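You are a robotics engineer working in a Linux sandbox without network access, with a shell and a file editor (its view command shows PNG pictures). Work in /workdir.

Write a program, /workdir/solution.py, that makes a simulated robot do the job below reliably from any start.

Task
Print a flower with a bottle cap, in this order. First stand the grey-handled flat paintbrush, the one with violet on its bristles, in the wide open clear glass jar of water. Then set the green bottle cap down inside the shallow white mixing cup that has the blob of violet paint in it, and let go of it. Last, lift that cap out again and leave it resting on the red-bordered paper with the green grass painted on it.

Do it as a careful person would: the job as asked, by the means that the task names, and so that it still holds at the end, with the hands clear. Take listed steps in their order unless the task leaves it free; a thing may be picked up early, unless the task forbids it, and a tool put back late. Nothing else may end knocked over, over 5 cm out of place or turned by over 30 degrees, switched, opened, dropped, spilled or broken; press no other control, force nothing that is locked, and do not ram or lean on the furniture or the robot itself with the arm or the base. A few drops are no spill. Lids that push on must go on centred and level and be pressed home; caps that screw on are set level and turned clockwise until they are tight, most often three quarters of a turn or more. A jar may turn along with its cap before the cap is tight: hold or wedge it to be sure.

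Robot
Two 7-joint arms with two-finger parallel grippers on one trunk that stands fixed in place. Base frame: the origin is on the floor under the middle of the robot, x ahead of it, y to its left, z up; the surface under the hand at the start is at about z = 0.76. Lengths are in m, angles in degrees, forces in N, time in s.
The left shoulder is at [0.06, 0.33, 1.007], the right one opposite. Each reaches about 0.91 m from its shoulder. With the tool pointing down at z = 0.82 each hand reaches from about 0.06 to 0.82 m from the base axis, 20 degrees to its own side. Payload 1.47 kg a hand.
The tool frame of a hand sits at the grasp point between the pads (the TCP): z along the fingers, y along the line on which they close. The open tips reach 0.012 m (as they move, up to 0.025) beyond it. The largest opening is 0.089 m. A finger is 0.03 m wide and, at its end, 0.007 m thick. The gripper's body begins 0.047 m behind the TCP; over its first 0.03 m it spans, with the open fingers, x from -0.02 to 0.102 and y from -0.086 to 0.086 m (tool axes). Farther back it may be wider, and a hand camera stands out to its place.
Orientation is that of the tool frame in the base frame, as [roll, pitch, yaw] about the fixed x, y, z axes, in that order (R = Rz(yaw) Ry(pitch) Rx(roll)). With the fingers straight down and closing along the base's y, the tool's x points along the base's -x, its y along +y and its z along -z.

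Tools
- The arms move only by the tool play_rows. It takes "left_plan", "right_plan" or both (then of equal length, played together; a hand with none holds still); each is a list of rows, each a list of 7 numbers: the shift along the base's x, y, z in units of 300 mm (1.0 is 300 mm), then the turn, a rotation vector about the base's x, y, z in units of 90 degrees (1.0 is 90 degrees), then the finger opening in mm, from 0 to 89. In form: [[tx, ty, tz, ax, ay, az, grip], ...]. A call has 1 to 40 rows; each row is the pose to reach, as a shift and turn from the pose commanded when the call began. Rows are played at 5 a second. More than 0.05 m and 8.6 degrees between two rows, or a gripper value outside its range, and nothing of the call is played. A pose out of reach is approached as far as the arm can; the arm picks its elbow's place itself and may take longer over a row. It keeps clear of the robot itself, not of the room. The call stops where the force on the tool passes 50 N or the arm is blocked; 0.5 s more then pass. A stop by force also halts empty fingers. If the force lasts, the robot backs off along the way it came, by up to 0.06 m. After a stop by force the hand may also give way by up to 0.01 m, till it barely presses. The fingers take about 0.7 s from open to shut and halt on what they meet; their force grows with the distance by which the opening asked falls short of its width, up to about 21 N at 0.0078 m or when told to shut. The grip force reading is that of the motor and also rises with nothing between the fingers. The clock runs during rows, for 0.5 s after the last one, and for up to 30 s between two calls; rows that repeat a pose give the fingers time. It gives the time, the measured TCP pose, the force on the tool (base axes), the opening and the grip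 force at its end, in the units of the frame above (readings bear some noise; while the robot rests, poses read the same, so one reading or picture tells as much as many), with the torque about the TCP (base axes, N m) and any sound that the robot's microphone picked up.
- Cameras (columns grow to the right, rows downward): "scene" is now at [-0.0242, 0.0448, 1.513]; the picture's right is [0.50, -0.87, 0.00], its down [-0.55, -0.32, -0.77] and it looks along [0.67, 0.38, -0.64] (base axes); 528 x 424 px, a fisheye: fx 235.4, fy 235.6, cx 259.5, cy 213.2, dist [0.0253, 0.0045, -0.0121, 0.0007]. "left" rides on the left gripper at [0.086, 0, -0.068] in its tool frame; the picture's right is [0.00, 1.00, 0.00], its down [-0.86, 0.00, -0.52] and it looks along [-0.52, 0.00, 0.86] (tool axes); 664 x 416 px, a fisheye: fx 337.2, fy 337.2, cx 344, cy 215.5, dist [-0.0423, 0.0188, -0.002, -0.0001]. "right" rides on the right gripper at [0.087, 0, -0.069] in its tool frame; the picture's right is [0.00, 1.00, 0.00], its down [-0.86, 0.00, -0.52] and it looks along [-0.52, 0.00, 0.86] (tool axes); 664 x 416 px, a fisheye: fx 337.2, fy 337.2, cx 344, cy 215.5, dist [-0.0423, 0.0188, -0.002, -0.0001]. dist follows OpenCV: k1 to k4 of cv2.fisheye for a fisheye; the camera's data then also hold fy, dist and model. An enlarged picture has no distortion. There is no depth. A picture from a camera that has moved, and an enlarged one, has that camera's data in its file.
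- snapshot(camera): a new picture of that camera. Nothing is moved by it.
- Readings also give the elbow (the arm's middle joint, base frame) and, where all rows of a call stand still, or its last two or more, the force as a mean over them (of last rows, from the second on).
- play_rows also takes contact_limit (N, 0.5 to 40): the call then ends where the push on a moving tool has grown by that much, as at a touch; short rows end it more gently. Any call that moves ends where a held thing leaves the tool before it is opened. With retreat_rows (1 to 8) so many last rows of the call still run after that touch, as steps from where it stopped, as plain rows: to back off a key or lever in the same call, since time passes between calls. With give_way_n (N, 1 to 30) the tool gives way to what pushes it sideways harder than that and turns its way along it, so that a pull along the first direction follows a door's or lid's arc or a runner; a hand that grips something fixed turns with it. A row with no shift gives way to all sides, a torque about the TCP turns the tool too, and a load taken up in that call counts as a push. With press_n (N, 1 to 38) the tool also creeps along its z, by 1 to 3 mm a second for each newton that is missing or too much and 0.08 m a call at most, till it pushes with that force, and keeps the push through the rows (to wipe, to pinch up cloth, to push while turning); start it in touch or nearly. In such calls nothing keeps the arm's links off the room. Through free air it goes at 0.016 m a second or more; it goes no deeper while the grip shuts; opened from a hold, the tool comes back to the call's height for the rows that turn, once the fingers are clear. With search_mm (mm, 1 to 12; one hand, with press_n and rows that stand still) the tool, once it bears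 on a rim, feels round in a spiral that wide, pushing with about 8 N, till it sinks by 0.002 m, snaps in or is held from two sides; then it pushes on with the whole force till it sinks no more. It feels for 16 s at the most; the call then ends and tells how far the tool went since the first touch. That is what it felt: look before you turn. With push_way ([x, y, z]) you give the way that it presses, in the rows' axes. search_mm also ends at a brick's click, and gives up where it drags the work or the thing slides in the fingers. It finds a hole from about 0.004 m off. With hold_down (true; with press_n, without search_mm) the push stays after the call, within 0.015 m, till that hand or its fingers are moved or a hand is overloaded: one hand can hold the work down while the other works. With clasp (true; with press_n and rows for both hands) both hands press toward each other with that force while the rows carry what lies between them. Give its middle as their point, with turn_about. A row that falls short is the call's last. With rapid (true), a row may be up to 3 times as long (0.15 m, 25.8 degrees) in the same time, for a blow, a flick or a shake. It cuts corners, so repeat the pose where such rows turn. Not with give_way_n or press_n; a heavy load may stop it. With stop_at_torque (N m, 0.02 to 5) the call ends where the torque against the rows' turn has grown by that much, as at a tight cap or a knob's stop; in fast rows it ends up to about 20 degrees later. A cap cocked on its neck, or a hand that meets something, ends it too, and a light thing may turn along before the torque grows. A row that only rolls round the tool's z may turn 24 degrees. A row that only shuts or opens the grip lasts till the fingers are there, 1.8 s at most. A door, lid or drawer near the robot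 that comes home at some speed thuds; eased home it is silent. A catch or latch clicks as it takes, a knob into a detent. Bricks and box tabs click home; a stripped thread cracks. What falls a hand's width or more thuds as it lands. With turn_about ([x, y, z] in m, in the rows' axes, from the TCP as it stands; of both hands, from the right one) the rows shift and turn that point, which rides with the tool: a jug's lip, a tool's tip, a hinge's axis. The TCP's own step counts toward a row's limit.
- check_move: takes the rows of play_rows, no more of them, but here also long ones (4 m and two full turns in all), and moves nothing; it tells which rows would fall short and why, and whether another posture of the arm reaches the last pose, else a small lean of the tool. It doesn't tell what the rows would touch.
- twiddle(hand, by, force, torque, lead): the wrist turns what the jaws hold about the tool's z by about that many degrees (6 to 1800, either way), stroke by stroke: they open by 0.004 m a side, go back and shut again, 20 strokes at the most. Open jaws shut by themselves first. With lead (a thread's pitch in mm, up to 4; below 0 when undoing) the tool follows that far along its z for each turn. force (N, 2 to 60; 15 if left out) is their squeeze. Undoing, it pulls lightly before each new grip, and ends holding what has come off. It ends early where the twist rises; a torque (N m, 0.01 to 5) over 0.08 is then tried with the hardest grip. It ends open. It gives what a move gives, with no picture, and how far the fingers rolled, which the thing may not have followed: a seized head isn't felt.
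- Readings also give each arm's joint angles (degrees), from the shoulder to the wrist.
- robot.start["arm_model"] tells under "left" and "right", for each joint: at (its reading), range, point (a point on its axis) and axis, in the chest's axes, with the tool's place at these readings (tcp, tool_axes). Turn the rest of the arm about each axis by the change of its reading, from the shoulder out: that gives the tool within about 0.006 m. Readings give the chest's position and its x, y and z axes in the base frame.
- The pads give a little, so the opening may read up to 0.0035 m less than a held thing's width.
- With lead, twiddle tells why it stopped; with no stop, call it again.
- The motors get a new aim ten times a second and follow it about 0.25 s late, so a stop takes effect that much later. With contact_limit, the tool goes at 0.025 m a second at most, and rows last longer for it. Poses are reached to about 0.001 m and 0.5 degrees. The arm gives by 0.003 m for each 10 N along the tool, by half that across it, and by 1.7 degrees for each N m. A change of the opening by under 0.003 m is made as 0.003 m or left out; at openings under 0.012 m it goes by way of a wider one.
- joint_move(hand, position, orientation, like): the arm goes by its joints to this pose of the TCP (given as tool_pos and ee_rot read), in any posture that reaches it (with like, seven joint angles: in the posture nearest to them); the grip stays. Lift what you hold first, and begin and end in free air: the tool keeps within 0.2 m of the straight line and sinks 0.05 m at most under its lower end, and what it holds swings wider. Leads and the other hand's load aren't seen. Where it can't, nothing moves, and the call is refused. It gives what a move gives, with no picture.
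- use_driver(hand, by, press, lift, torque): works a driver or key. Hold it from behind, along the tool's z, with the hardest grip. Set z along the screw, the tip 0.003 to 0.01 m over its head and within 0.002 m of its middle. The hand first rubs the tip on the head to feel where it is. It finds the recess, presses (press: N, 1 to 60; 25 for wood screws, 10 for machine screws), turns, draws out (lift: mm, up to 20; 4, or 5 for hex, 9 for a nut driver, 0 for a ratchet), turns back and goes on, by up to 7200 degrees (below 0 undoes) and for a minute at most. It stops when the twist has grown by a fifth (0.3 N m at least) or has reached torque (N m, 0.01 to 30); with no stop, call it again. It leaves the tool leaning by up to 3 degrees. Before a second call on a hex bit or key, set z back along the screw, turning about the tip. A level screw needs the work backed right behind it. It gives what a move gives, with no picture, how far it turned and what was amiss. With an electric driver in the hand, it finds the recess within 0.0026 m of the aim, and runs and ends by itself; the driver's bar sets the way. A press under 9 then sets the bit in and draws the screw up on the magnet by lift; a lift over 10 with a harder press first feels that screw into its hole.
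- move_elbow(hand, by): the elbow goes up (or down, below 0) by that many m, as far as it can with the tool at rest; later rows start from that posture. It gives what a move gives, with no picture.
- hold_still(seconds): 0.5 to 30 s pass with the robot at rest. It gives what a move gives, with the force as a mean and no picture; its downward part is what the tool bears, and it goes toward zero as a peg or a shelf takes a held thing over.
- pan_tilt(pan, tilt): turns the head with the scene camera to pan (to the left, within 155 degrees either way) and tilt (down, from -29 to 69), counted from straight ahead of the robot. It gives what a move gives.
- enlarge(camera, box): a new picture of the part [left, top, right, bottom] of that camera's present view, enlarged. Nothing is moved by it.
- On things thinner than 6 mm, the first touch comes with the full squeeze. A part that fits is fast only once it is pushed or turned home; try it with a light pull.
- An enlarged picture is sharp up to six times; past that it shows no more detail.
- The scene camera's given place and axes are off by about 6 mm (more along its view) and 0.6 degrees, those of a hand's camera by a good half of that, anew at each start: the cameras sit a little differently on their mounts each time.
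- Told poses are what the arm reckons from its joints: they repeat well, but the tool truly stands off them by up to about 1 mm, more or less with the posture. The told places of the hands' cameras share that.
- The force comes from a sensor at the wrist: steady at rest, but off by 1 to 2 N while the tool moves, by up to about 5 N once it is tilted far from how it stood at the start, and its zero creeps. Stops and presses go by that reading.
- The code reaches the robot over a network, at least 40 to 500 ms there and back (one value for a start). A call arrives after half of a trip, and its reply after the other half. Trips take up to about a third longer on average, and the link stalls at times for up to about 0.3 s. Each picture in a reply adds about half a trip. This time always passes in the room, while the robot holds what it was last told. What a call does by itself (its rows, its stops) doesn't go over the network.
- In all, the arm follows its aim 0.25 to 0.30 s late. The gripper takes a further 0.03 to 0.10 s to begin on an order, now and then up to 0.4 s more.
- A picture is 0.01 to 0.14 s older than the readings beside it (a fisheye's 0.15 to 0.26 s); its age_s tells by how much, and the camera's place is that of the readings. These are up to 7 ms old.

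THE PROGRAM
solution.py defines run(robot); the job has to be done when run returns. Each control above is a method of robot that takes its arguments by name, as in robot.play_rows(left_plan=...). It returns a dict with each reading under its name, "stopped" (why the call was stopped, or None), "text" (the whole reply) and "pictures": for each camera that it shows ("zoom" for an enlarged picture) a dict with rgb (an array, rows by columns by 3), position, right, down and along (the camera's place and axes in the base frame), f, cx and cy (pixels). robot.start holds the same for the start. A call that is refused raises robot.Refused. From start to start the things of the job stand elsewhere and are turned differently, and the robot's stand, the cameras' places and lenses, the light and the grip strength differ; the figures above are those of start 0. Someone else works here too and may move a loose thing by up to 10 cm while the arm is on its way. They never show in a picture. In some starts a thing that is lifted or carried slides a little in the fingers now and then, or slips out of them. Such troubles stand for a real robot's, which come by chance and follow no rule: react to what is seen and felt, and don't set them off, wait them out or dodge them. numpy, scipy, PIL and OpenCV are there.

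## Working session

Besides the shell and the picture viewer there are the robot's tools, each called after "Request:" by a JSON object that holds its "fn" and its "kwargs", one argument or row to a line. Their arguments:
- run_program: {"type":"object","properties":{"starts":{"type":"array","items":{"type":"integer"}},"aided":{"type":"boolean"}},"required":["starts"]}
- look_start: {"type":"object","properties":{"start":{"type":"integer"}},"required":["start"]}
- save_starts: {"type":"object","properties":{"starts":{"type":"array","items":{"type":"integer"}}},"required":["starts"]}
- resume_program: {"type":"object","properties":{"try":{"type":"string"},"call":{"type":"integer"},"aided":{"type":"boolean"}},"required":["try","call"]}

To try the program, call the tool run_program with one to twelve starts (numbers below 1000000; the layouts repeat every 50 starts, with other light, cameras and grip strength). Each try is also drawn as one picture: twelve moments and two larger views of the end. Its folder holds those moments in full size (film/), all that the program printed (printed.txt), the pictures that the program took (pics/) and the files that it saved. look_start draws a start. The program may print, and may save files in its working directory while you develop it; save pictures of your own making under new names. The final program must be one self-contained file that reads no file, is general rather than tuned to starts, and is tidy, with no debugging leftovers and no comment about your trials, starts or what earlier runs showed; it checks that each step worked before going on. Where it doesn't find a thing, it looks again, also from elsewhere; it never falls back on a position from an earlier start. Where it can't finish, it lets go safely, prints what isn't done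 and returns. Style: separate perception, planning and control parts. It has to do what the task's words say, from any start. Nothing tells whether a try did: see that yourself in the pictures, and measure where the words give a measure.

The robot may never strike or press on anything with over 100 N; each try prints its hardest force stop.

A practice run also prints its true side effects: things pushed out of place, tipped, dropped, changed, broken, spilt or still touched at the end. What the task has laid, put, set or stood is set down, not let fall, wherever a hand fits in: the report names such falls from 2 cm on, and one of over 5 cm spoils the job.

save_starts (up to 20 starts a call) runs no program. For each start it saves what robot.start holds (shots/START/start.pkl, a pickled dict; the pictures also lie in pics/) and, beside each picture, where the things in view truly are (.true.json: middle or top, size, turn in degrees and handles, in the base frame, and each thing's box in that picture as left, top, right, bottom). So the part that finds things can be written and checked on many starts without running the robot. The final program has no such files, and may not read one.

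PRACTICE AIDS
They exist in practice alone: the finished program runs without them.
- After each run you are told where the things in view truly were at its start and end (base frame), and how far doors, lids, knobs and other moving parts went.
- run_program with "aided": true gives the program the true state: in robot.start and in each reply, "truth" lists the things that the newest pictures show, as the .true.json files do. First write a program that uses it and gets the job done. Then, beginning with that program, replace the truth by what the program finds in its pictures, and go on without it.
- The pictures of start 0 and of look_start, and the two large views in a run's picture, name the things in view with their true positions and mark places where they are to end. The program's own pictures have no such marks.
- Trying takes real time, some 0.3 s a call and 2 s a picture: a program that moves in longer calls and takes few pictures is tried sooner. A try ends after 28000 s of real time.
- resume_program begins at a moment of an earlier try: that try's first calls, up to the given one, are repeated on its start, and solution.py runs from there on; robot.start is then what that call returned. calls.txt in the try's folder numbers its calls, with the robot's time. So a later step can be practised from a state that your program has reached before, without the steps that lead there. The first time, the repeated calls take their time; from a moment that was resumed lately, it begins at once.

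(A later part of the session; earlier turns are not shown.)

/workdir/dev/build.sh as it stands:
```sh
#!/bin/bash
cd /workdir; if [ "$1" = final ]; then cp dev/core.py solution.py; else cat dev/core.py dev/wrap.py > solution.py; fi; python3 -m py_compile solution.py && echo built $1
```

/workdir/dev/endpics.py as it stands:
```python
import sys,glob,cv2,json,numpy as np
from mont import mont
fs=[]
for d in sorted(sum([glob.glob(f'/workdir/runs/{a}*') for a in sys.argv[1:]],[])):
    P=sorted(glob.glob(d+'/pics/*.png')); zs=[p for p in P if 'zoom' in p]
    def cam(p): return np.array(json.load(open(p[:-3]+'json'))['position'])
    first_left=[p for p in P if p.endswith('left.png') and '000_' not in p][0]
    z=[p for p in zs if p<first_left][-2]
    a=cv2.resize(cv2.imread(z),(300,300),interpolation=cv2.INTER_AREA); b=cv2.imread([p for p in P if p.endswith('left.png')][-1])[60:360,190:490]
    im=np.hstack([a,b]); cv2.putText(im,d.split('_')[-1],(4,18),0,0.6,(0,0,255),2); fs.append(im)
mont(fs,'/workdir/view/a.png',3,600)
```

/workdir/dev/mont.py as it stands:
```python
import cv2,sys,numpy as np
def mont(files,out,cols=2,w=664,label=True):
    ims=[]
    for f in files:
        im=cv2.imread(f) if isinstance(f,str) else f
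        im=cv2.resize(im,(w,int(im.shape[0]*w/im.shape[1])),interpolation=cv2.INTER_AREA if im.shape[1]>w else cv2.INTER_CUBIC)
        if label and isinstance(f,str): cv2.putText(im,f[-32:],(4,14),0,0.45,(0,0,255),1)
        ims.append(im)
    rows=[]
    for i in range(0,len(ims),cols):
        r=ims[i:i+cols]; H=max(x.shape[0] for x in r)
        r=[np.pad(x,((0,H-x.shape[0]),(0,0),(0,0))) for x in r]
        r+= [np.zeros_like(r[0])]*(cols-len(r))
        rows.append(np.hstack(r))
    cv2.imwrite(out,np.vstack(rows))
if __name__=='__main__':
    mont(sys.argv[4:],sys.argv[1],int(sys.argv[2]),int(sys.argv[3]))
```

```bash
cd /workdir/dev && python3 endpics.py 020 && python3 sm.py 020 | cut -c1-220 | head -40
```

```text
020_start142227 n 86 jar 2 brush z [((0.796), (-0.031))] cap 1 cup 3 o ['0.0068'] ['0.0068']  r0.9248 l0.7908 l0.789 ['25 joint_move REFUSED it found no way there; nothing moved']
020_start217701 n 89 jar 10 brush z [((0.796), (-0.029))] cap 2 cup 4 o ['0.0067'] ['0.0067']  r0.9261 l0.7903 l0.7882 []
020_start333303 n 81 jar 7 brush z [((0.797), (0.002))] cap 1 cup 4 o ['0.0068'] ['0.0068']  r0.927 l0.7869 l0.7889 []
020_start388128 n 81 jar 2 brush z [((0.797), (-0.034))] cap 4 cup 2 o ['0.0068'] ['0.0068']  r0.9228 l0.7902 l0.7882 []
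020_start480016 n 86 jar 2 brush z [((0.797), (-0.012))] cap 3 cup 2 o ['0.0068'] ['0.0068']  r0.9249 l0.7901 l0.7885 []
020_start555523 n 86 jar 4 brush z [((0.796), (-0.026))] cap 2 cup 3 o ['0.0068'] ['0.0068']  r0.9234 l0.7911 l0.7887 ['25 joint_move REFUSED it found no way there; nothing moved']
020_start620019 n 89 jar 7 brush z [((0.794), (-0.009))] cap 2 cup 3 o ['0.0068'] ['0.0068']  r0.9251 l0.7876 l0.7894 []
020_start660214 n 81 jar 11 brush z [((0.796), (-0.01))] cap 2 cup 4 o ['0.0068'] ['0.0068']  r0.9267 l0.7907 l0.7886 []
020_start731006 n 91 jar 4 brush z [((0.797), (-0.032))] cap 2 cup 3 o ['0.0067'] ['0.0067']  r0.9242 l0.7905 l0.7888 []
020_start809920 n 81 jar 5 brush z [((0.795), (-0.02))] cap 2 cup 4 o ['0.0069'] ['0.0069']  r0.9264 l0.7914 l0.7888 []
020_start904412 n 86 jar 3 brush z [((0.795), (-0.023))] cap 1 cup 2 o ['0.0068'] ['0.0068']  r0.9265 l0.7892 l0.788 []
020_start973309 n 86 jar 9 brush z [((0.796), (-0.021))] cap 2 cup 4 o ['0.0068'] ['0.0068']  r0.9258 l0.7907 l0.7889 []
```

View /workdir/view/a.png

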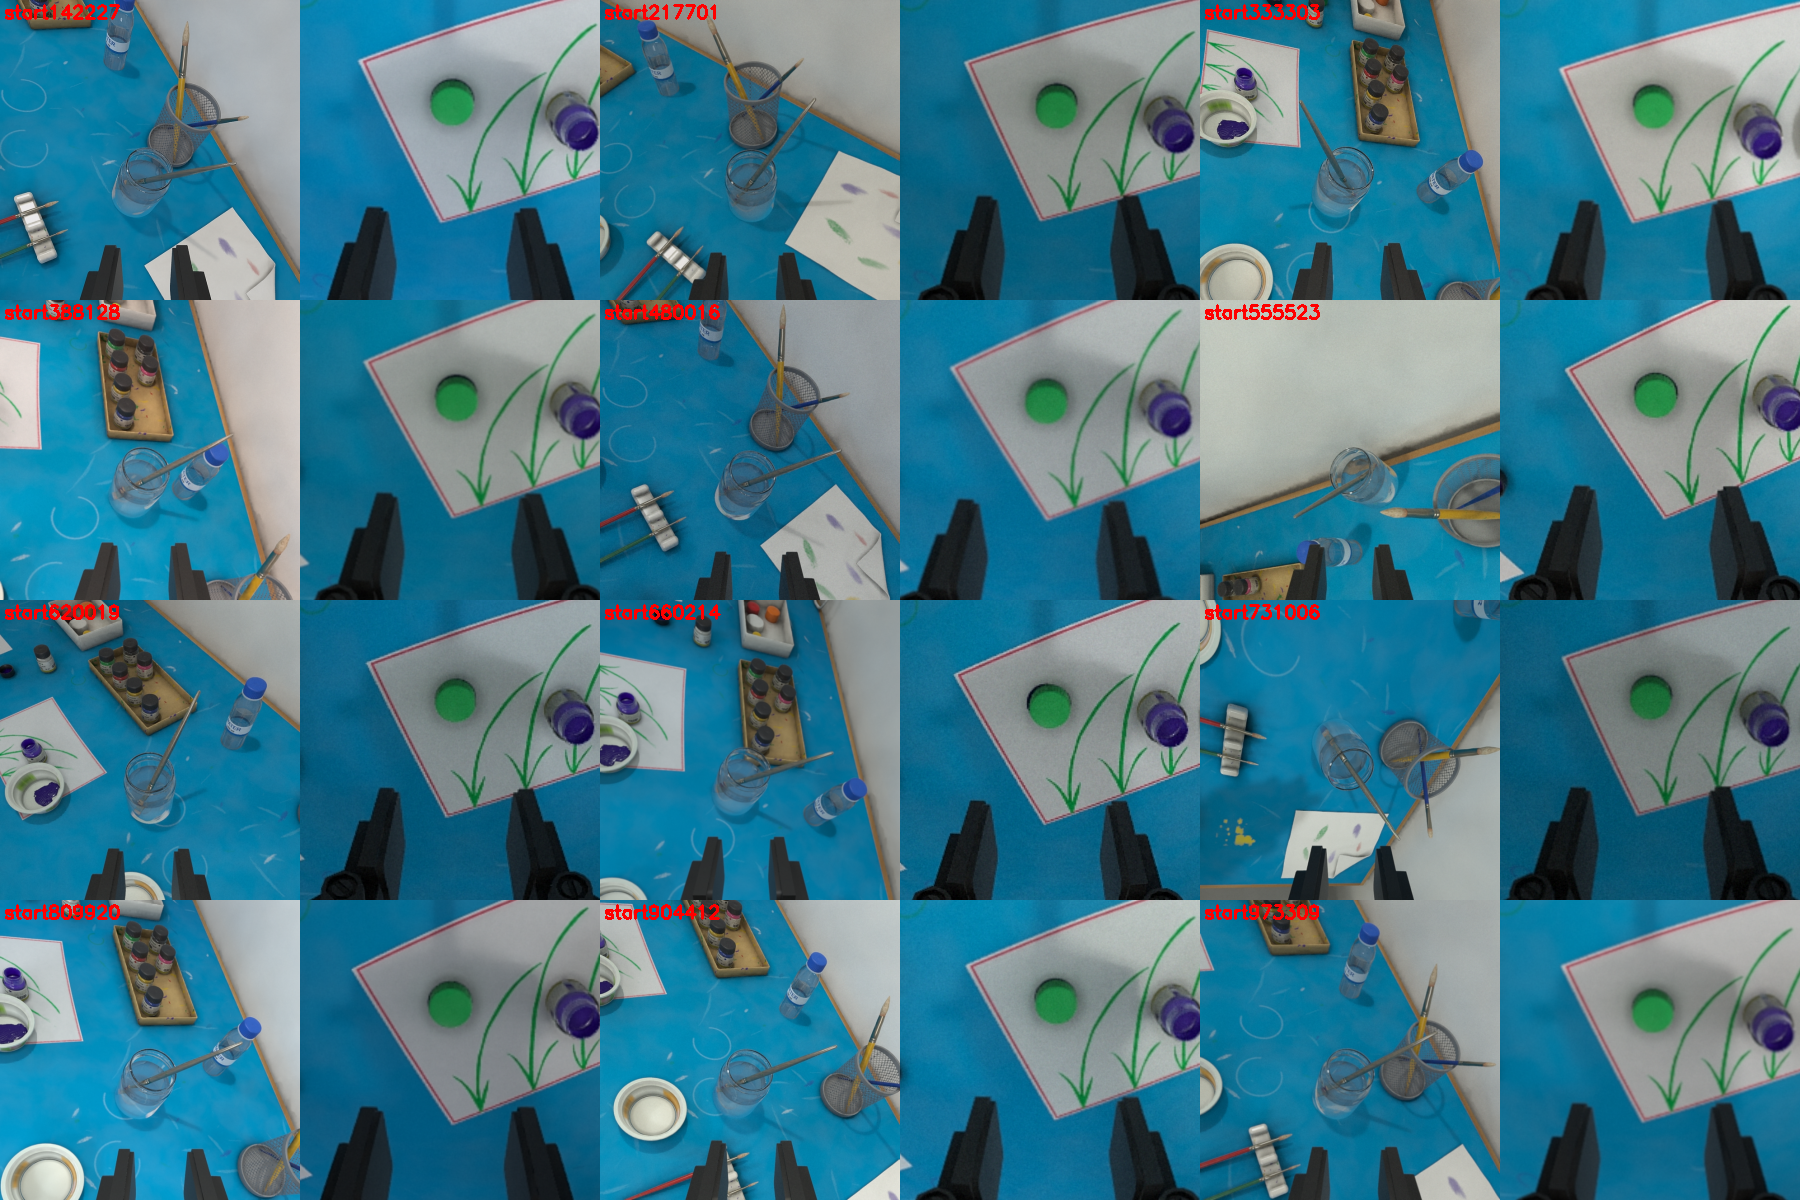

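```bash
cd /workdir/dev && cp core.py core_v4.py && awk 'length>120' core.py | wc -l && (python3 -m pyflakes core.py 2>&1 | head -3); grep -nE "open\(|truth|pickle|json|TODO|start [0-9]|trial[^s]" core.py; ./build.sh final && cmp core.py ../solution.py && echo same
```

```text
0
python3.13: No module named pyflakes
built final
same
```

Request:
{"fn": "run_program", "kwargs": {
  "starts": [30,31,32,33,34,35,36,37,38,39]
}}

```text
start 30: the program ran to its end; ended at 131 s after 85 calls; force stops 0; side effects: none; picture: runs/021_start30/film.png
truly, at the start (base frame, m): wide flat paintbrush middle [0.563, -0.071, 0.794], turned 66.0 degrees; water jar middle [0.734, -0.163, 0.804], turned 66.0 degrees; bottle cap middle [0.469, 0.342, 0.766], turned 32.0 degrees; mixing cup middle [0.583, -0.037, 0.775], turned -90.0 degrees; grass painting middle [0.611, 0.05, 0.76], its own corners [[0.537, 0.153, 0.76], [0.54, -0.058, 0.76], [0.688, -0.054, 0.76], [0.687, 0.155, 0.76]], 100% lying open; spare mixing cup middle [0.61, -0.255, 0.775], turned -50.0 degrees; violet paint jar middle [0.605, 0.033, 0.779], turned -98.0 degrees
truly, at the end (base frame, m): wide flat paintbrush middle [0.753, -0.164, 0.845], turned -176.0 degrees; water jar middle [0.734, -0.163, 0.804], turned 66.0 degrees; bottle cap middle [0.638, 0.105, 0.767], turned 9.0 degrees; mixing cup middle [0.582, -0.038, 0.775], turned -90.0 degrees; grass painting middle [0.611, 0.05, 0.76], its own corners [[0.538, 0.153, 0.76], [0.541, -0.057, 0.76], [0.688, -0.054, 0.76], [0.687, 0.156, 0.76]], 100% lying open; sponge middle [0.58, -0.51, 0.776]; blank drawing sheet middle [0.595, 0.435, 0.76], its own corners [[0.514, 0.535, 0.76], [0.529, 0.325, 0.76], [0.676, 0.335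, 0.76], [0.661, 0.545, 0.76]], 100% lying open; fine liner brush middle [0.621, -0.39, 0.77], turned 0.0 degrees; round paintbrush middle [0.622, -0.35, 0.771], turned 0.0 degrees; spare mixing cup middle [0.61, -0.255, 0.775], turned -50.0 degrees; spare paint drawer middle [0.454, -0.33, 0.656], slid to 0.0 (shut 0.0, open 0.32); brush rest middle [0.675, -0.37, 0.77], turned -90.0 degrees; paint jar lid middle [0.64, 0.265, 0.765], turned -70.0 degrees
truly, parts that move: spare paint drawer slides from 0 (shut) to 320 (open) mm: 0 at the start, 0 to 0 on the way, 0 at the end
Done: stand the brush in the water jar
Done: set the cap down in the mixing cup
Done: leave the cap on the grass paper

start 31: the program ran to its end; ended at 154 s after 90 calls; force stops 0; side effects: none; picture: runs/021_start31/film.png
truly, at the start (base frame, m): wide flat paintbrush middle [0.513, -0.121, 0.794], turned 66.0 degrees; water jar middle [0.936, -0.249, 0.804], turned -42.0 degrees; bottle cap middle [0.31, 0.295, 0.766], turned 39.0 degrees; mixing cup middle [0.533, -0.087, 0.775], turned -90.0 degrees; grass painting middle [0.561, 0.0, 0.76], its own corners [[0.487, 0.103, 0.76], [0.49, -0.108, 0.76], [0.638, -0.104, 0.76], [0.637, 0.105, 0.76]], 100% lying open; paint jar lid middle [0.59, 0.215, 0.765], turned -70.0 degrees; violet paint jar middle [0.555, -0.017, 0.779], turned -98.0 degrees; spare mixing cup middle [0.56, -0.305, 0.775], turned -50.0 degrees; paint jar lid middle [0.665, 0.185, 0.794], turned -80.0 degrees
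truly, at the end (base frame, m): water jar middle [0.936, -0.249, 0.804], turned -42.0 degrees; bottle cap middle [0.591, 0.056, 0.767], turned 19.0 degrees; mixing cup middle [0.532, -0.086, 0.775], turned -90.0 degrees; grass painting middle [0.561, 0.0, 0.76], its own corners [[0.487, 0.103, 0.76], [0.491, -0.108, 0.76], [0.638, -0.104, 0.76], [0.637, 0.105, 0.76]], 100% lying open; blank drawing sheet middle [0.545, 0.385, 0.76], its own corners [[0.464, 0.485, 0.76], [0.479, 0.275, 0.76], [0.626, 0.285, 0.76], [0.611, 0.495, 0.76]], 100% lying open; fine liner brush middle [0.571, -0.44, 0.77], turned 0.0 degrees; sponge middle [0.53, -0.56, 0.776]; round paintbrush middle [0.572, -0.4, 0.771], turned 0.0 degrees; spare mixing cup middle [0.56, -0.305, 0.775], turned -50.0 degrees; postcard-size canvas board middle [0.515, 0.625, 0.762], turned -95.0 degrees; brush rest middle [0.625, -0.42, 0.77], turned -90.0 degrees; paint jar lid middle [0.59, 0.215, 0.765], turned -70.0 degrees; pen cap middle [0.625, 0.593, 0.766], turned 5.0 degrees
truly, parts that move: desk fan vanes turns from 0 (shut) to 180 (open) degrees: 0 at the start, 0 to 0 on the way, 0 at the end
Done: stand the brush in the water jar
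Done: set the cap down in the mixing cup
Done: leave the cap on the grass paper

start 32: the program ran to its end; ended at 142 s after 81 calls; force stops 0; side effects: none; picture: runs/021_start32/film.png
truly, at the start (base frame, m): wide flat paintbrush middle [0.563, -0.071, 0.794], turned 66.0 degrees; water jar middle [0.732, -0.087, 0.804], turned 9.0 degrees; bottle cap middle [0.506, 0.289, 0.766], turned 156.0 degrees; mixing cup middle [0.583, -0.037, 0.775], turned -90.0 degrees; grass painting middle [0.611, 0.049, 0.76], its own corners [[0.537, 0.153, 0.76], [0.54, -0.058, 0.76], [0.688, -0.055, 0.76], [0.687, 0.155, 0.76]], 100% lying open; paint jar lid middle [0.64, 0.265, 0.765], turned -70.0 degrees; violet paint jar middle [0.605, 0.033, 0.779], turned -98.0 degrees; paint jar lid middle [0.715, 0.235, 0.794], turned -80.0 degrees; blank drawing sheet middle [0.595, 0.435, 0.76], its own corners [[0.514, 0.534, 0.76], [0.529, 0.325, 0.76], [0.676, 0.335, 0.76], [0.662, 0.545, 0.76]], 100% lying open; white paint jar middle [0.715, 0.235, 0.779], turned -80.0 degrees
truly, at the end (base frame, m): wide flat paintbrush middle [0.75, -0.093, 0.845], turned 166.0 degrees; water jar middle [0.732, -0.087, 0.804], turned 9.0 degrees; bottle cap middle [0.638, 0.103, 0.767], turned 130.0 degrees; mixing cup middle [0.583, -0.037, 0.775], turned -90.0 degrees; grass painting middle [0.611, 0.05, 0.76], its own corners [[0.537, 0.153, 0.76], [0.541, -0.058, 0.76], [0.688, -0.054, 0.76], [0.687, 0.155, 0.76]], 100% lying open; sponge middle [0.58, -0.51, 0.776]; blank drawing sheet middle [0.595, 0.435, 0.76], its own corners [[0.514, 0.534, 0.76], [0.529, 0.325, 0.76], [0.676, 0.335, 0.76], [0.662, 0.545, 0.76]], 100% lying open; fine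 liner brush middle [0.62, -0.39, 0.77], turned 0.0 degrees; round paintbrush middle [0.622, -0.35, 0.771], turned 0.0 degrees; spare mixing cup middle [0.61, -0.255, 0.775], turned -50.0 degrees; pen drawer middle [0.454, 0.43, 0.656], slid to 0.0 (shut 0.0, open 0.32); spare paint drawer middle [0.453, -0.33, 0.656], slid to 0.0 (shut 0.0, open 0.32); brush rest middle [0.675, -0.37, 0.77], turned -90.0 degrees
truly, parts that move: pen drawer slides from 0 (shut) to 320 (open) mm: 0 at the start, 0 to 0 on the way, 0 at the end; spare paint drawer slides from 0 (shut) to 320 (open) mm: 0 at the start, 0 to 0 on the way, 0 at the end
Done: stand the brush in the water jar
Done: set the cap down in the mixing cup
Done: leave the cap on the grass paper

start 33: the program ran to its end; ended at 129 s after 88 calls; force stops 0; side effects: none; picture: runs/021_start33/film.png
truly, at the start (base frame, m): wide flat paintbrush middle [0.513, -0.121, 0.794], turned 66.0 degrees; water jar middle [0.92, -0.19, 0.804], turned 6.0 degrees; bottle cap middle [0.282, 0.245, 0.766], turned -79.0 degrees; mixing cup middle [0.533, -0.087, 0.775], turned -90.0 degrees; grass painting middle [0.561, -0.001, 0.76], its own corners [[0.487, 0.103, 0.76], [0.49, -0.108, 0.76], [0.638, -0.105, 0.76], [0.637, 0.105, 0.76]], 100% lying open; spare mixing cup middle [0.56, -0.305, 0.775], turned -50.0 degrees; paint jar lid middle [0.59, 0.215, 0.765], turned -70.0 degrees; paint jar lid middle [0.665, 0.185, 0.794], turned -80.0 degrees; violet paint jar middle [0.555, -0.017, 0.779], turned -98.0 degrees; white paint jar middle [0.665, 0.185, 0.779], turned -80.0 degrees; round paintbrush middle [0.572, -0.4, 0.771], turned 0.0 degrees; blank drawing sheet middle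 [0.545, 0.385, 0.76], its own corners [[0.464, 0.484, 0.76], [0.479, 0.275, 0.76], [0.626, 0.285, 0.76], [0.612, 0.495, 0.76]], 100% lying open; fine liner brush middle [0.57, -0.44, 0.77], turned 0.0 degrees; brush rest middle [0.625, -0.42, 0.77], turned -90.0 degrees; paint jar lid middle [0.763, 0.105, 0.796], turned -82.0 degrees; paint jar lid middle [0.763, 0.055, 0.796], turned -104.0 degrees
truly, at the end (base frame, m): water jar middle [0.92, -0.19, 0.804], turned 6.0 degrees; bottle cap middle [0.587, 0.058, 0.767], turned -57.0 degrees; mixing cup middle [0.533, -0.086, 0.775], turned -91.0 degrees; grass painting middle [0.561, 0.0, 0.76], its own corners [[0.488, 0.104, 0.76], [0.491, -0.107, 0.76], [0.638, -0.104, 0.76], [0.638, 0.106, 0.76]], 100% lying open; blank drawing sheet middle [0.545, 0.385, 0.76], its own corners [[0.464, 0.484, 0.76], [0.479, 0.275, 0.76], [0.626, 0.285, 0.76], [0.612, 0.495, 0.76]], 100% lying open; fine liner brush middle [0.57, -0.44, 0.77], turned 0.0 degrees; sponge middle [0.53, -0.56, 0.776]; round paintbrush middle [0.572, -0.4, 0.771], turned 0.0 degrees; spare mixing cup middle [0.56, -0.305, 0.775], turned -50.0 degrees; postcard-size canvas board middle [0.515, 0.625, 0.762], turned -95.0 degrees; brush rest middle [0.625, -0.42, 0.77], turned -90.0 degrees; paint jar lid middle [0.59, 0.215, 0.765], turned -70.0 degrees; pen cap middle [0.625, 0.593, 0.766], turned 5.0 degrees
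truly, parts that move: desk fan vanes turns from 0 (shut) to 180 (open) degrees: 0 at the start, 0 to 0 on the way, 0 at the end
Done: stand the brush in the water jar
Done: set the cap down in the mixing cup
Done: leave the cap on the grass paper

start 34: the program ran to its end; ended at 157 s after 81 calls; force stops 0; side effects: none; picture: runs/021_start34/film.png
truly, at the start (base frame, m): wide flat paintbrush middle [0.513, -0.071, 0.794], turned 66.0 degrees; water jar middle [0.73, -0.235, 0.804], turned 111.0 degrees; bottle cap middle [0.438, 0.199, 0.766], turned -7.0 degrees; mixing cup middle [0.533, -0.037, 0.775], turned -90.0 degrees; grass painting middle [0.561, 0.049, 0.76], its own corners [[0.487, 0.153, 0.76], [0.49, -0.058, 0.76], [0.638, -0.055, 0.76], [0.637, 0.155, 0.76]], 100% lying open; spare mixing cup middle [0.56, -0.255, 0.775], turned -50.0 degrees; round paintbrush middle [0.572, -0.35, 0.771], turned 0.0 degrees; violet paint jar middle [0.555, 0.033, 0.779], turned -98.0 degrees; fine liner brush middle [0.57, -0.39, 0.77], turned 0.0 degrees; paint jar lid middle [0.59, 0.265, 0.765], turned -70.0 degrees; brush rest middle [0.625, -0.37, 0.77], turned -90.0 degrees; paint jar lid middle [0.665, 0.235, 0.794], turned -80.0 degrees; sponge middle [0.53, -0.51, 0.776]; white paint jar middle [0.665, 0.235, 0.779], turned -80.0 degrees
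truly, at the end (base frame, m): wide flat paintbrush middle [0.729, -0.234, 0.858], turned 34.0 degrees; water jar middle [0.73, -0.235, 0.804], turned 111.0 degrees; bottle cap middle [0.588, 0.109, 0.767], turned 9.0 degrees; mixing cup middle [0.533, -0.038, 0.775], turned -90.0 degrees; grass painting middle [0.561, 0.049, 0.76], its own corners [[0.487, 0.153, 0.76], [0.49, -0.058, 0.76], [0.638, -0.055, 0.76], [0.637, 0.155, 0.76]], 100% lying open; sponge middle [0.53, -0.51, 0.776]; blank drawing sheet middle [0.545, 0.435, 0.76], its own corners [[0.464, 0.534, 0.76], [0.479, 0.325, 0.76], [0.626, 0.335, 0.76], [0.612, 0.545, 0.76]], 100% lying open; fine liner brush middle [0.57, -0.39, 0.77], turned 0.0 degrees; round paintbrush middle [0.572, -0.35, 0.771], turned 0.0 degrees; spare mixing cup middle [0.56, -0.255, 0.775], turned -50.0 degrees; brush rest middle [0.625, -0.37, 0.77], turned -90.0 degrees; paint jar lid middle [0.59, 0.265, 0.765], turned -70.0 degrees; postcard-size canvas board middle [0.515, 0.675, 0.762], turned -95.0 degrees
Done: stand the brush in the water jar
Done: set the cap down in the mixing cup
Done: leave the cap on the grass paper

start 35: the program ran to its end; ended at 131 s after 88 calls; force stops 0; side effects: none; picture: runs/021_start35/film.png
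truly, at the start (base frame, m): wide flat paintbrush middle [0.563, -0.121, 0.794], turned 66.0 degrees; water jar middle [0.78, -0.332, 0.804], turned -14.0 degrees; bottle cap middle [0.431, 0.342, 0.766], turned 112.0 degrees; mixing cup middle [0.583, -0.087, 0.775], turned -90.0 degrees; grass painting middle [0.611, 0.0, 0.76], its own corners [[0.537, 0.103, 0.76], [0.54, -0.108, 0.76], [0.688, -0.104, 0.76], [0.687, 0.105, 0.76]], 100% lying open; violet paint jar middle [0.605, -0.017, 0.779], turned -98.0 degrees; paint jar lid middle [0.64, 0.215, 0.765], turned -70.0 degrees; paint jar lid middle [0.715, 0.185, 0.794], turned -80.0 degrees; spare mixing cup middle [0.61, -0.305, 0.775], turned -50.0 degrees
truly, at the end (base frame, m): wide flat paintbrush middle [0.795, -0.344, 0.845], turned 145.0 degrees; water jar middle [0.78, -0.332, 0.804], turned -14.0 degrees; bottle cap middle [0.636, 0.055, 0.767], turned 85.0 degrees; mixing cup middle [0.582, -0.087, 0.775], turned -91.0 degrees; grass painting middle [0.611, 0.0, 0.76], its own corners [[0.538, 0.104, 0.76], [0.54, -0.107, 0.76], [0.688, -0.104, 0.76], [0.688, 0.105, 0.76]], 100% lying open; blank drawing sheet middle [0.595, 0.385, 0.76], its own corners [[0.514, 0.485, 0.76], [0.529, 0.275, 0.76], [0.676, 0.285, 0.76], [0.661, 0.495, 0.76]], 100% lying open; sponge middle [0.58, -0.56, 0.776]; fine liner brush middle [0.621, -0.44, 0.77], turned 0.0 degrees; round paintbrush middle [0.622, -0.4, 0.771], turned 0.0 degrees; spare mixing cup middle [0.61, -0.305, 0.775], turned -50.0 degrees; postcard-size canvas board middle [0.565, 0.625, 0.762], turned -95.0 degrees; pen drawer middle [0.454, 0.38, 0.656], slid to 0.0 (shut 0.0, open 0.32); spare paint drawer middle [0.454, -0.38,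 0.656], slid to 0.0 (shut 0.0, open 0.32); brush rest middle [0.675, -0.42, 0.77], turned -90.0 degrees
truly, parts that move: pen drawer slides from 0 (shut) to 320 (open) mm: 0 at the start, 0 to 0 on the way, 0 at the end; spare paint drawer slides from 0 (shut) to 320 (open) mm: 0 at the start, 0 to 0 on the way, 0 at the end
Done: stand the brush in the water jar
Done: set the cap down in the mixing cup
Done: leave the cap on the grass paper

start 36: the program ran to its end; ended at 119 s after 81 calls; force stops 0; side effects: none; picture: runs/021_start36/film.png
truly, at the start (base frame, m): wide flat paintbrush middle [0.563, -0.071, 0.794], turned 66.0 degrees; water jar middle [0.742, -0.199, 0.804], turned -139.0 degrees; bottle cap middle [0.451, 0.229, 0.766], turned -142.0 degrees; mixing cup middle [0.583, -0.037, 0.775], turned -90.0 degrees; grass painting middle [0.611, 0.05, 0.76], its own corners [[0.537, 0.153, 0.76], [0.54, -0.058, 0.76], [0.688, -0.054, 0.76], [0.687, 0.155, 0.76]], 100% lying open
truly, at the end (base frame, m): wide flat paintbrush middle [0.762, -0.201, 0.845], turned 163.0 degrees; water jar middle [0.742, -0.199, 0.804], turned -139.0 degrees; bottle cap middle [0.638, 0.109, 0.767], turned -127.0 degrees; mixing cup middle [0.582, -0.037, 0.775], turned -90.0 degrees; grass painting middle [0.611, 0.049, 0.76], its own corners [[0.537, 0.153, 0.76], [0.541, -0.058, 0.76], [0.688, -0.054, 0.76], [0.687, 0.155, 0.76]], 100% lying open; sponge middle [0.58, -0.51, 0.776]; blank drawing sheet middle [0.595, 0.435, 0.76], its own corners [[0.514, 0.535, 0.76], [0.529, 0.325, 0.76], [0.676, 0.335, 0.76], [0.661, 0.545, 0.76]], 100% lying open; fine liner brush middle [0.621, -0.39, 0.77], turned 0.0 degrees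; round paintbrush middle [0.622, -0.35, 0.771], turned 0.0 degrees; spare mixing cup middle [0.61, -0.255, 0.775], turned -50.0 degrees; pen drawer middle [0.454, 0.43, 0.656], slid to 0.0 (shut 0.0, open 0.32); spare paint drawer middle [0.454, -0.33, 0.656], slid to 0.0 (shut 0.0, open 0.32); brush rest middle [0.675, -0.37, 0.77], turned -90.0 degrees
truly, parts that move: pen drawer slides from 0 (shut) to 320 (open) mm: 0 at the start, 0 to 0 on the way, 0 at the end; spare paint drawer slides from 0 (shut) to 320 (open) mm: 0 at the start, 0 to 0 on the way, 0 at the end
Done: stand the brush in the water jar
Done: set the cap down in the mixing cup
Done: leave the cap on the grass paper

start 37: the program ran to its end; ended at 160 s after 87 calls; force stops 0; side effects: none; picture: runs/021_start37/film.png
truly, at the start (base frame, m): wide flat paintbrush middle [0.563, -0.121, 0.794], turned 66.0 degrees; water jar middle [0.778, -0.383, 0.804], turned -55.0 degrees; bottle cap middle [0.378, 0.26, 0.766], turned 6.0 degrees; mixing cup middle [0.583, -0.087, 0.775], turned -90.0 degrees; grass painting middle [0.611, -0.001, 0.76], its own corners [[0.537, 0.103, 0.76], [0.54, -0.108, 0.76], [0.688, -0.105, 0.76], [0.687, 0.105, 0.76]], 100% lying open; violet paint jar middle [0.605, -0.017, 0.779], turned -98.0 degrees
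truly, at the end (base frame, m): water jar middle [0.778, -0.383, 0.804], turned -55.0 degrees; bottle cap middle [0.638, 0.06, 0.767], turned 24.0 degrees; mixing cup middle [0.584, -0.087, 0.775], turned -90.0 degrees; grass painting middle [0.611, -0.001, 0.76], its own corners [[0.537, 0.103, 0.76], [0.54, -0.108, 0.76], [0.688, -0.105, 0.76], [0.687, 0.105, 0.76]], 100% lying open; blank drawing sheet middle [0.595, 0.385, 0.76], its own corners [[0.514, 0.484, 0.76], [0.529, 0.275, 0.76], [0.676, 0.285, 0.76], [0.662, 0.495, 0.76]], 100% lying open; sponge middle [0.58, -0.56, 0.776]; fine liner brush middle [0.62, -0.44, 0.77], turned 0.0 degrees; round paintbrush middle [0.622, -0.4, 0.771], turned 0.0 degrees; spare mixing cup middle [0.61, -0.305, 0.775], turned -50.0 degrees; postcard-size canvas board middle [0.565, 0.625, 0.762], turned -95.0 degrees; pen drawer middle [0.454, 0.38, 0.656], slid to 0.0 (shut 0.0, open 0.32); brush rest middle [0.675, -0.42, 0.77], turned -90.0 degrees
truly, parts that move: pen drawer slides from 0 (shut) to 320 (open) mm: 0 at the start, 0 to 0 on the way, 0 at the end
Done: stand the brush in the water jar
Done: set the cap down in the mixing cup
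Done: leave the cap on the grass paper

start 38: the program ran to its end; ended at 121 s after 81 calls; force stops 0; side effects: none; picture: runs/021_start38/film.png
truly, at the start (base frame, m): wide flat paintbrush middle [0.513, -0.021, 0.794], turned 66.0 degrees; water jar middle [0.699, -0.129, 0.804], turned 102.0 degrees; bottle cap middle [0.4, 0.132, 0.766], turned -114.0 degrees; mixing cup middle [0.533, 0.013, 0.775], turned -90.0 degrees; grass painting middle [0.561, 0.099, 0.76], its own corners [[0.487, 0.203, 0.76], [0.49, -0.008, 0.76], [0.638, -0.005, 0.76], [0.637, 0.205, 0.76]], 100% lying open; spare mixing cup middle [0.56, -0.205, 0.775], turned -50.0 degrees; violet paint jar middle [0.555, 0.083, 0.779], turned -98.0 degrees; round paintbrush middle [0.572, -0.3, 0.771], turned 0.0 degrees
truly, at the end (base frame, m): wide flat paintbrush middle [0.718, -0.133, 0.845], turned 167.0 degrees; water jar middle [0.699, -0.129, 0.804], turned 102.0 degrees; bottle cap middle [0.587, 0.158, 0.767], turned -82.0 degrees; mixing cup middle [0.533, 0.013, 0.775], turned -90.0 degrees; grass painting middle [0.561, 0.1, 0.76], its own corners [[0.488, 0.203, 0.76], [0.491, -0.007, 0.76], [0.638, -0.004, 0.76], [0.637, 0.206, 0.76]], 100% lying open; sponge middle [0.53, -0.46, 0.776]; blank drawing sheet middle [0.545, 0.485, 0.76], its own corners [[0.464, 0.584, 0.76], [0.479, 0.375, 0.76], [0.626, 0.385, 0.76], [0.612, 0.595, 0.76]], 100% lying open; fine liner brush middle [0.57, -0.34, 0.77], turned 0.0 degrees; round paintbrush middle [0.572, -0.3, 0.771], turned 0.0 degrees; paint jar lid middle [0.59, 0.315, 0.765], turned -70.0 degrees; brush rest middle [0.625, -0.32, 0.77], turned -90.0 degrees; spare mixing cup middle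 [0.56, -0.205, 0.775], turned -50.0 degrees; paint jar lid middle [0.665, 0.285, 0.794], turned -80.0 degrees
Done: stand the brush in the water jar
Done: set the cap down in the mixing cup
Done: leave the cap on the grass paper

start 39: the program ran to its end; ended at 140 s after 88 calls; force stops 0; side effects: none; picture: runs/021_start39/film.png
truly, at the start (base frame, m): wide flat paintbrush middle [0.513, -0.121, 0.794], turned 66.0 degrees; water jar middle [0.742, -0.353, 0.804], turned -44.0 degrees; bottle cap middle [0.39, 0.356, 0.766], turned 153.0 degrees; mixing cup middle [0.533, -0.087, 0.775], turned -90.0 degrees; grass painting middle [0.561, -0.001, 0.76], its own corners [[0.487, 0.103, 0.76], [0.49, -0.108, 0.76], [0.638, -0.105, 0.76], [0.637, 0.105, 0.76]], 100% lying open; violet paint jar middle [0.555, -0.017, 0.779], turned -98.0 degrees; paint jar lid middle [0.59, 0.215, 0.765], turned -70.0 degrees; paint jar lid middle [0.665, 0.185, 0.794], turned -80.0 degrees; white paint jar middle [0.665, 0.185, 0.779], turned -80.0 degrees; spare mixing cup middle [0.56, -0.305, 0.775], turned -50.0 degrees
truly, at the end (base frame, m): water jar middle [0.742, -0.353, 0.804], turned -44.0 degrees; bottle cap middle [0.59, 0.055, 0.767], turned 157.0 degrees; mixing cup middle [0.535, -0.086, 0.775], turned -90.0 degrees; grass painting middle [0.561, 0.0, 0.76], its own corners [[0.488, 0.104, 0.76], [0.491, -0.107, 0.76], [0.638, -0.104, 0.76], [0.638, 0.106, 0.76]], 100% lying open; blank drawing sheet middle [0.545, 0.385, 0.76], its own corners [[0.464, 0.484, 0.76], [0.479, 0.275, 0.76], [0.626, 0.285, 0.76], [0.612, 0.495, 0.76]], 100% lying open; fine liner brush middle [0.57, -0.44, 0.77], turned 0.0 degrees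; sponge middle [0.53, -0.56, 0.776]; round paintbrush middle [0.572, -0.4, 0.771], turned 0.0 degrees; spare mixing cup middle [0.56, -0.305, 0.775], turned -50.0 degrees; postcard-size canvas board middle [0.515, 0.625, 0.762], turned -95.0 degrees; brush rest middle [0.625, -0.42, 0.77], turned -90.0 degrees; paint jar lid middle [0.59, 0.215, 0.765], turned -70.0 degrees; pen cap middle [0.625, 0.593, 0.766], turned 5.0 degrees
Done: stand the brush in the water jar
Done: set the cap down in the mixing cup
Done: leave the cap on the grass paper
```

```bash
cd /workdir/dev && cat endpics.py; python3 endpics.py 021; ls ../runs/021_start31/pics | grep png | tr '\n' ' '; cat ../runs/021_start3*/printed.txt | sort | uniq -c
```

```text
import sys,glob,cv2,json,numpy as np
from mont import mont
fs=[]
for d in sorted(sum([glob.glob(f'/workdir/runs/{a}*') for a in sys.argv[1:]],[])):
    P=sorted(glob.glob(d+'/pics/*.png')); zs=[p for p in P if 'zoom' in p]
    def cam(p): return np.array(json.load(open(p[:-3]+'json'))['position'])
    first_left=[p for p in P if p.endswith('left.png') and '000_' not in p][0]
    z=[p for p in zs if p<first_left][-2]
    a=cv2.resize(cv2.imread(z),(300,300),interpolation=cv2.INTER_AREA); b=cv2.imread([p for p in P if p.endswith('left.png')][-1])[60:360,190:490]
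    im=np.hstack([a,b]); cv2.putText(im,d.split('_')[-1],(4,18),0,0.6,(0,0,255),2); fs.append(im)
mont(fs,'/workdir/view/a.png',3,600)
000_left.png 000_right.png 000_scene.png 003_zoom.png 006_zoom.png 008_zoom.png 011_zoom.png 013_zoom.png 016_zoom.png 020_right.png 027_zoom.png 032_zoom.png 036_zoom.png 039_zoom.png 045_zoom.png 048_zoom.png 052_zoom.png 054_left.png 056_left.png 059_left.png 061_left.png 065_left.png 066_left.png 068_left.png 078_left.png 081_left.png 085_left.png 087_left.png 088_left.png 091_left.png 098_left.png 100_left.png 103_left.png 110_left.png      10 Done: leave the cap on the grass paper
     10 Done: set the cap down in the mixing cup
     10 Done: stand the brush in the water jar
```

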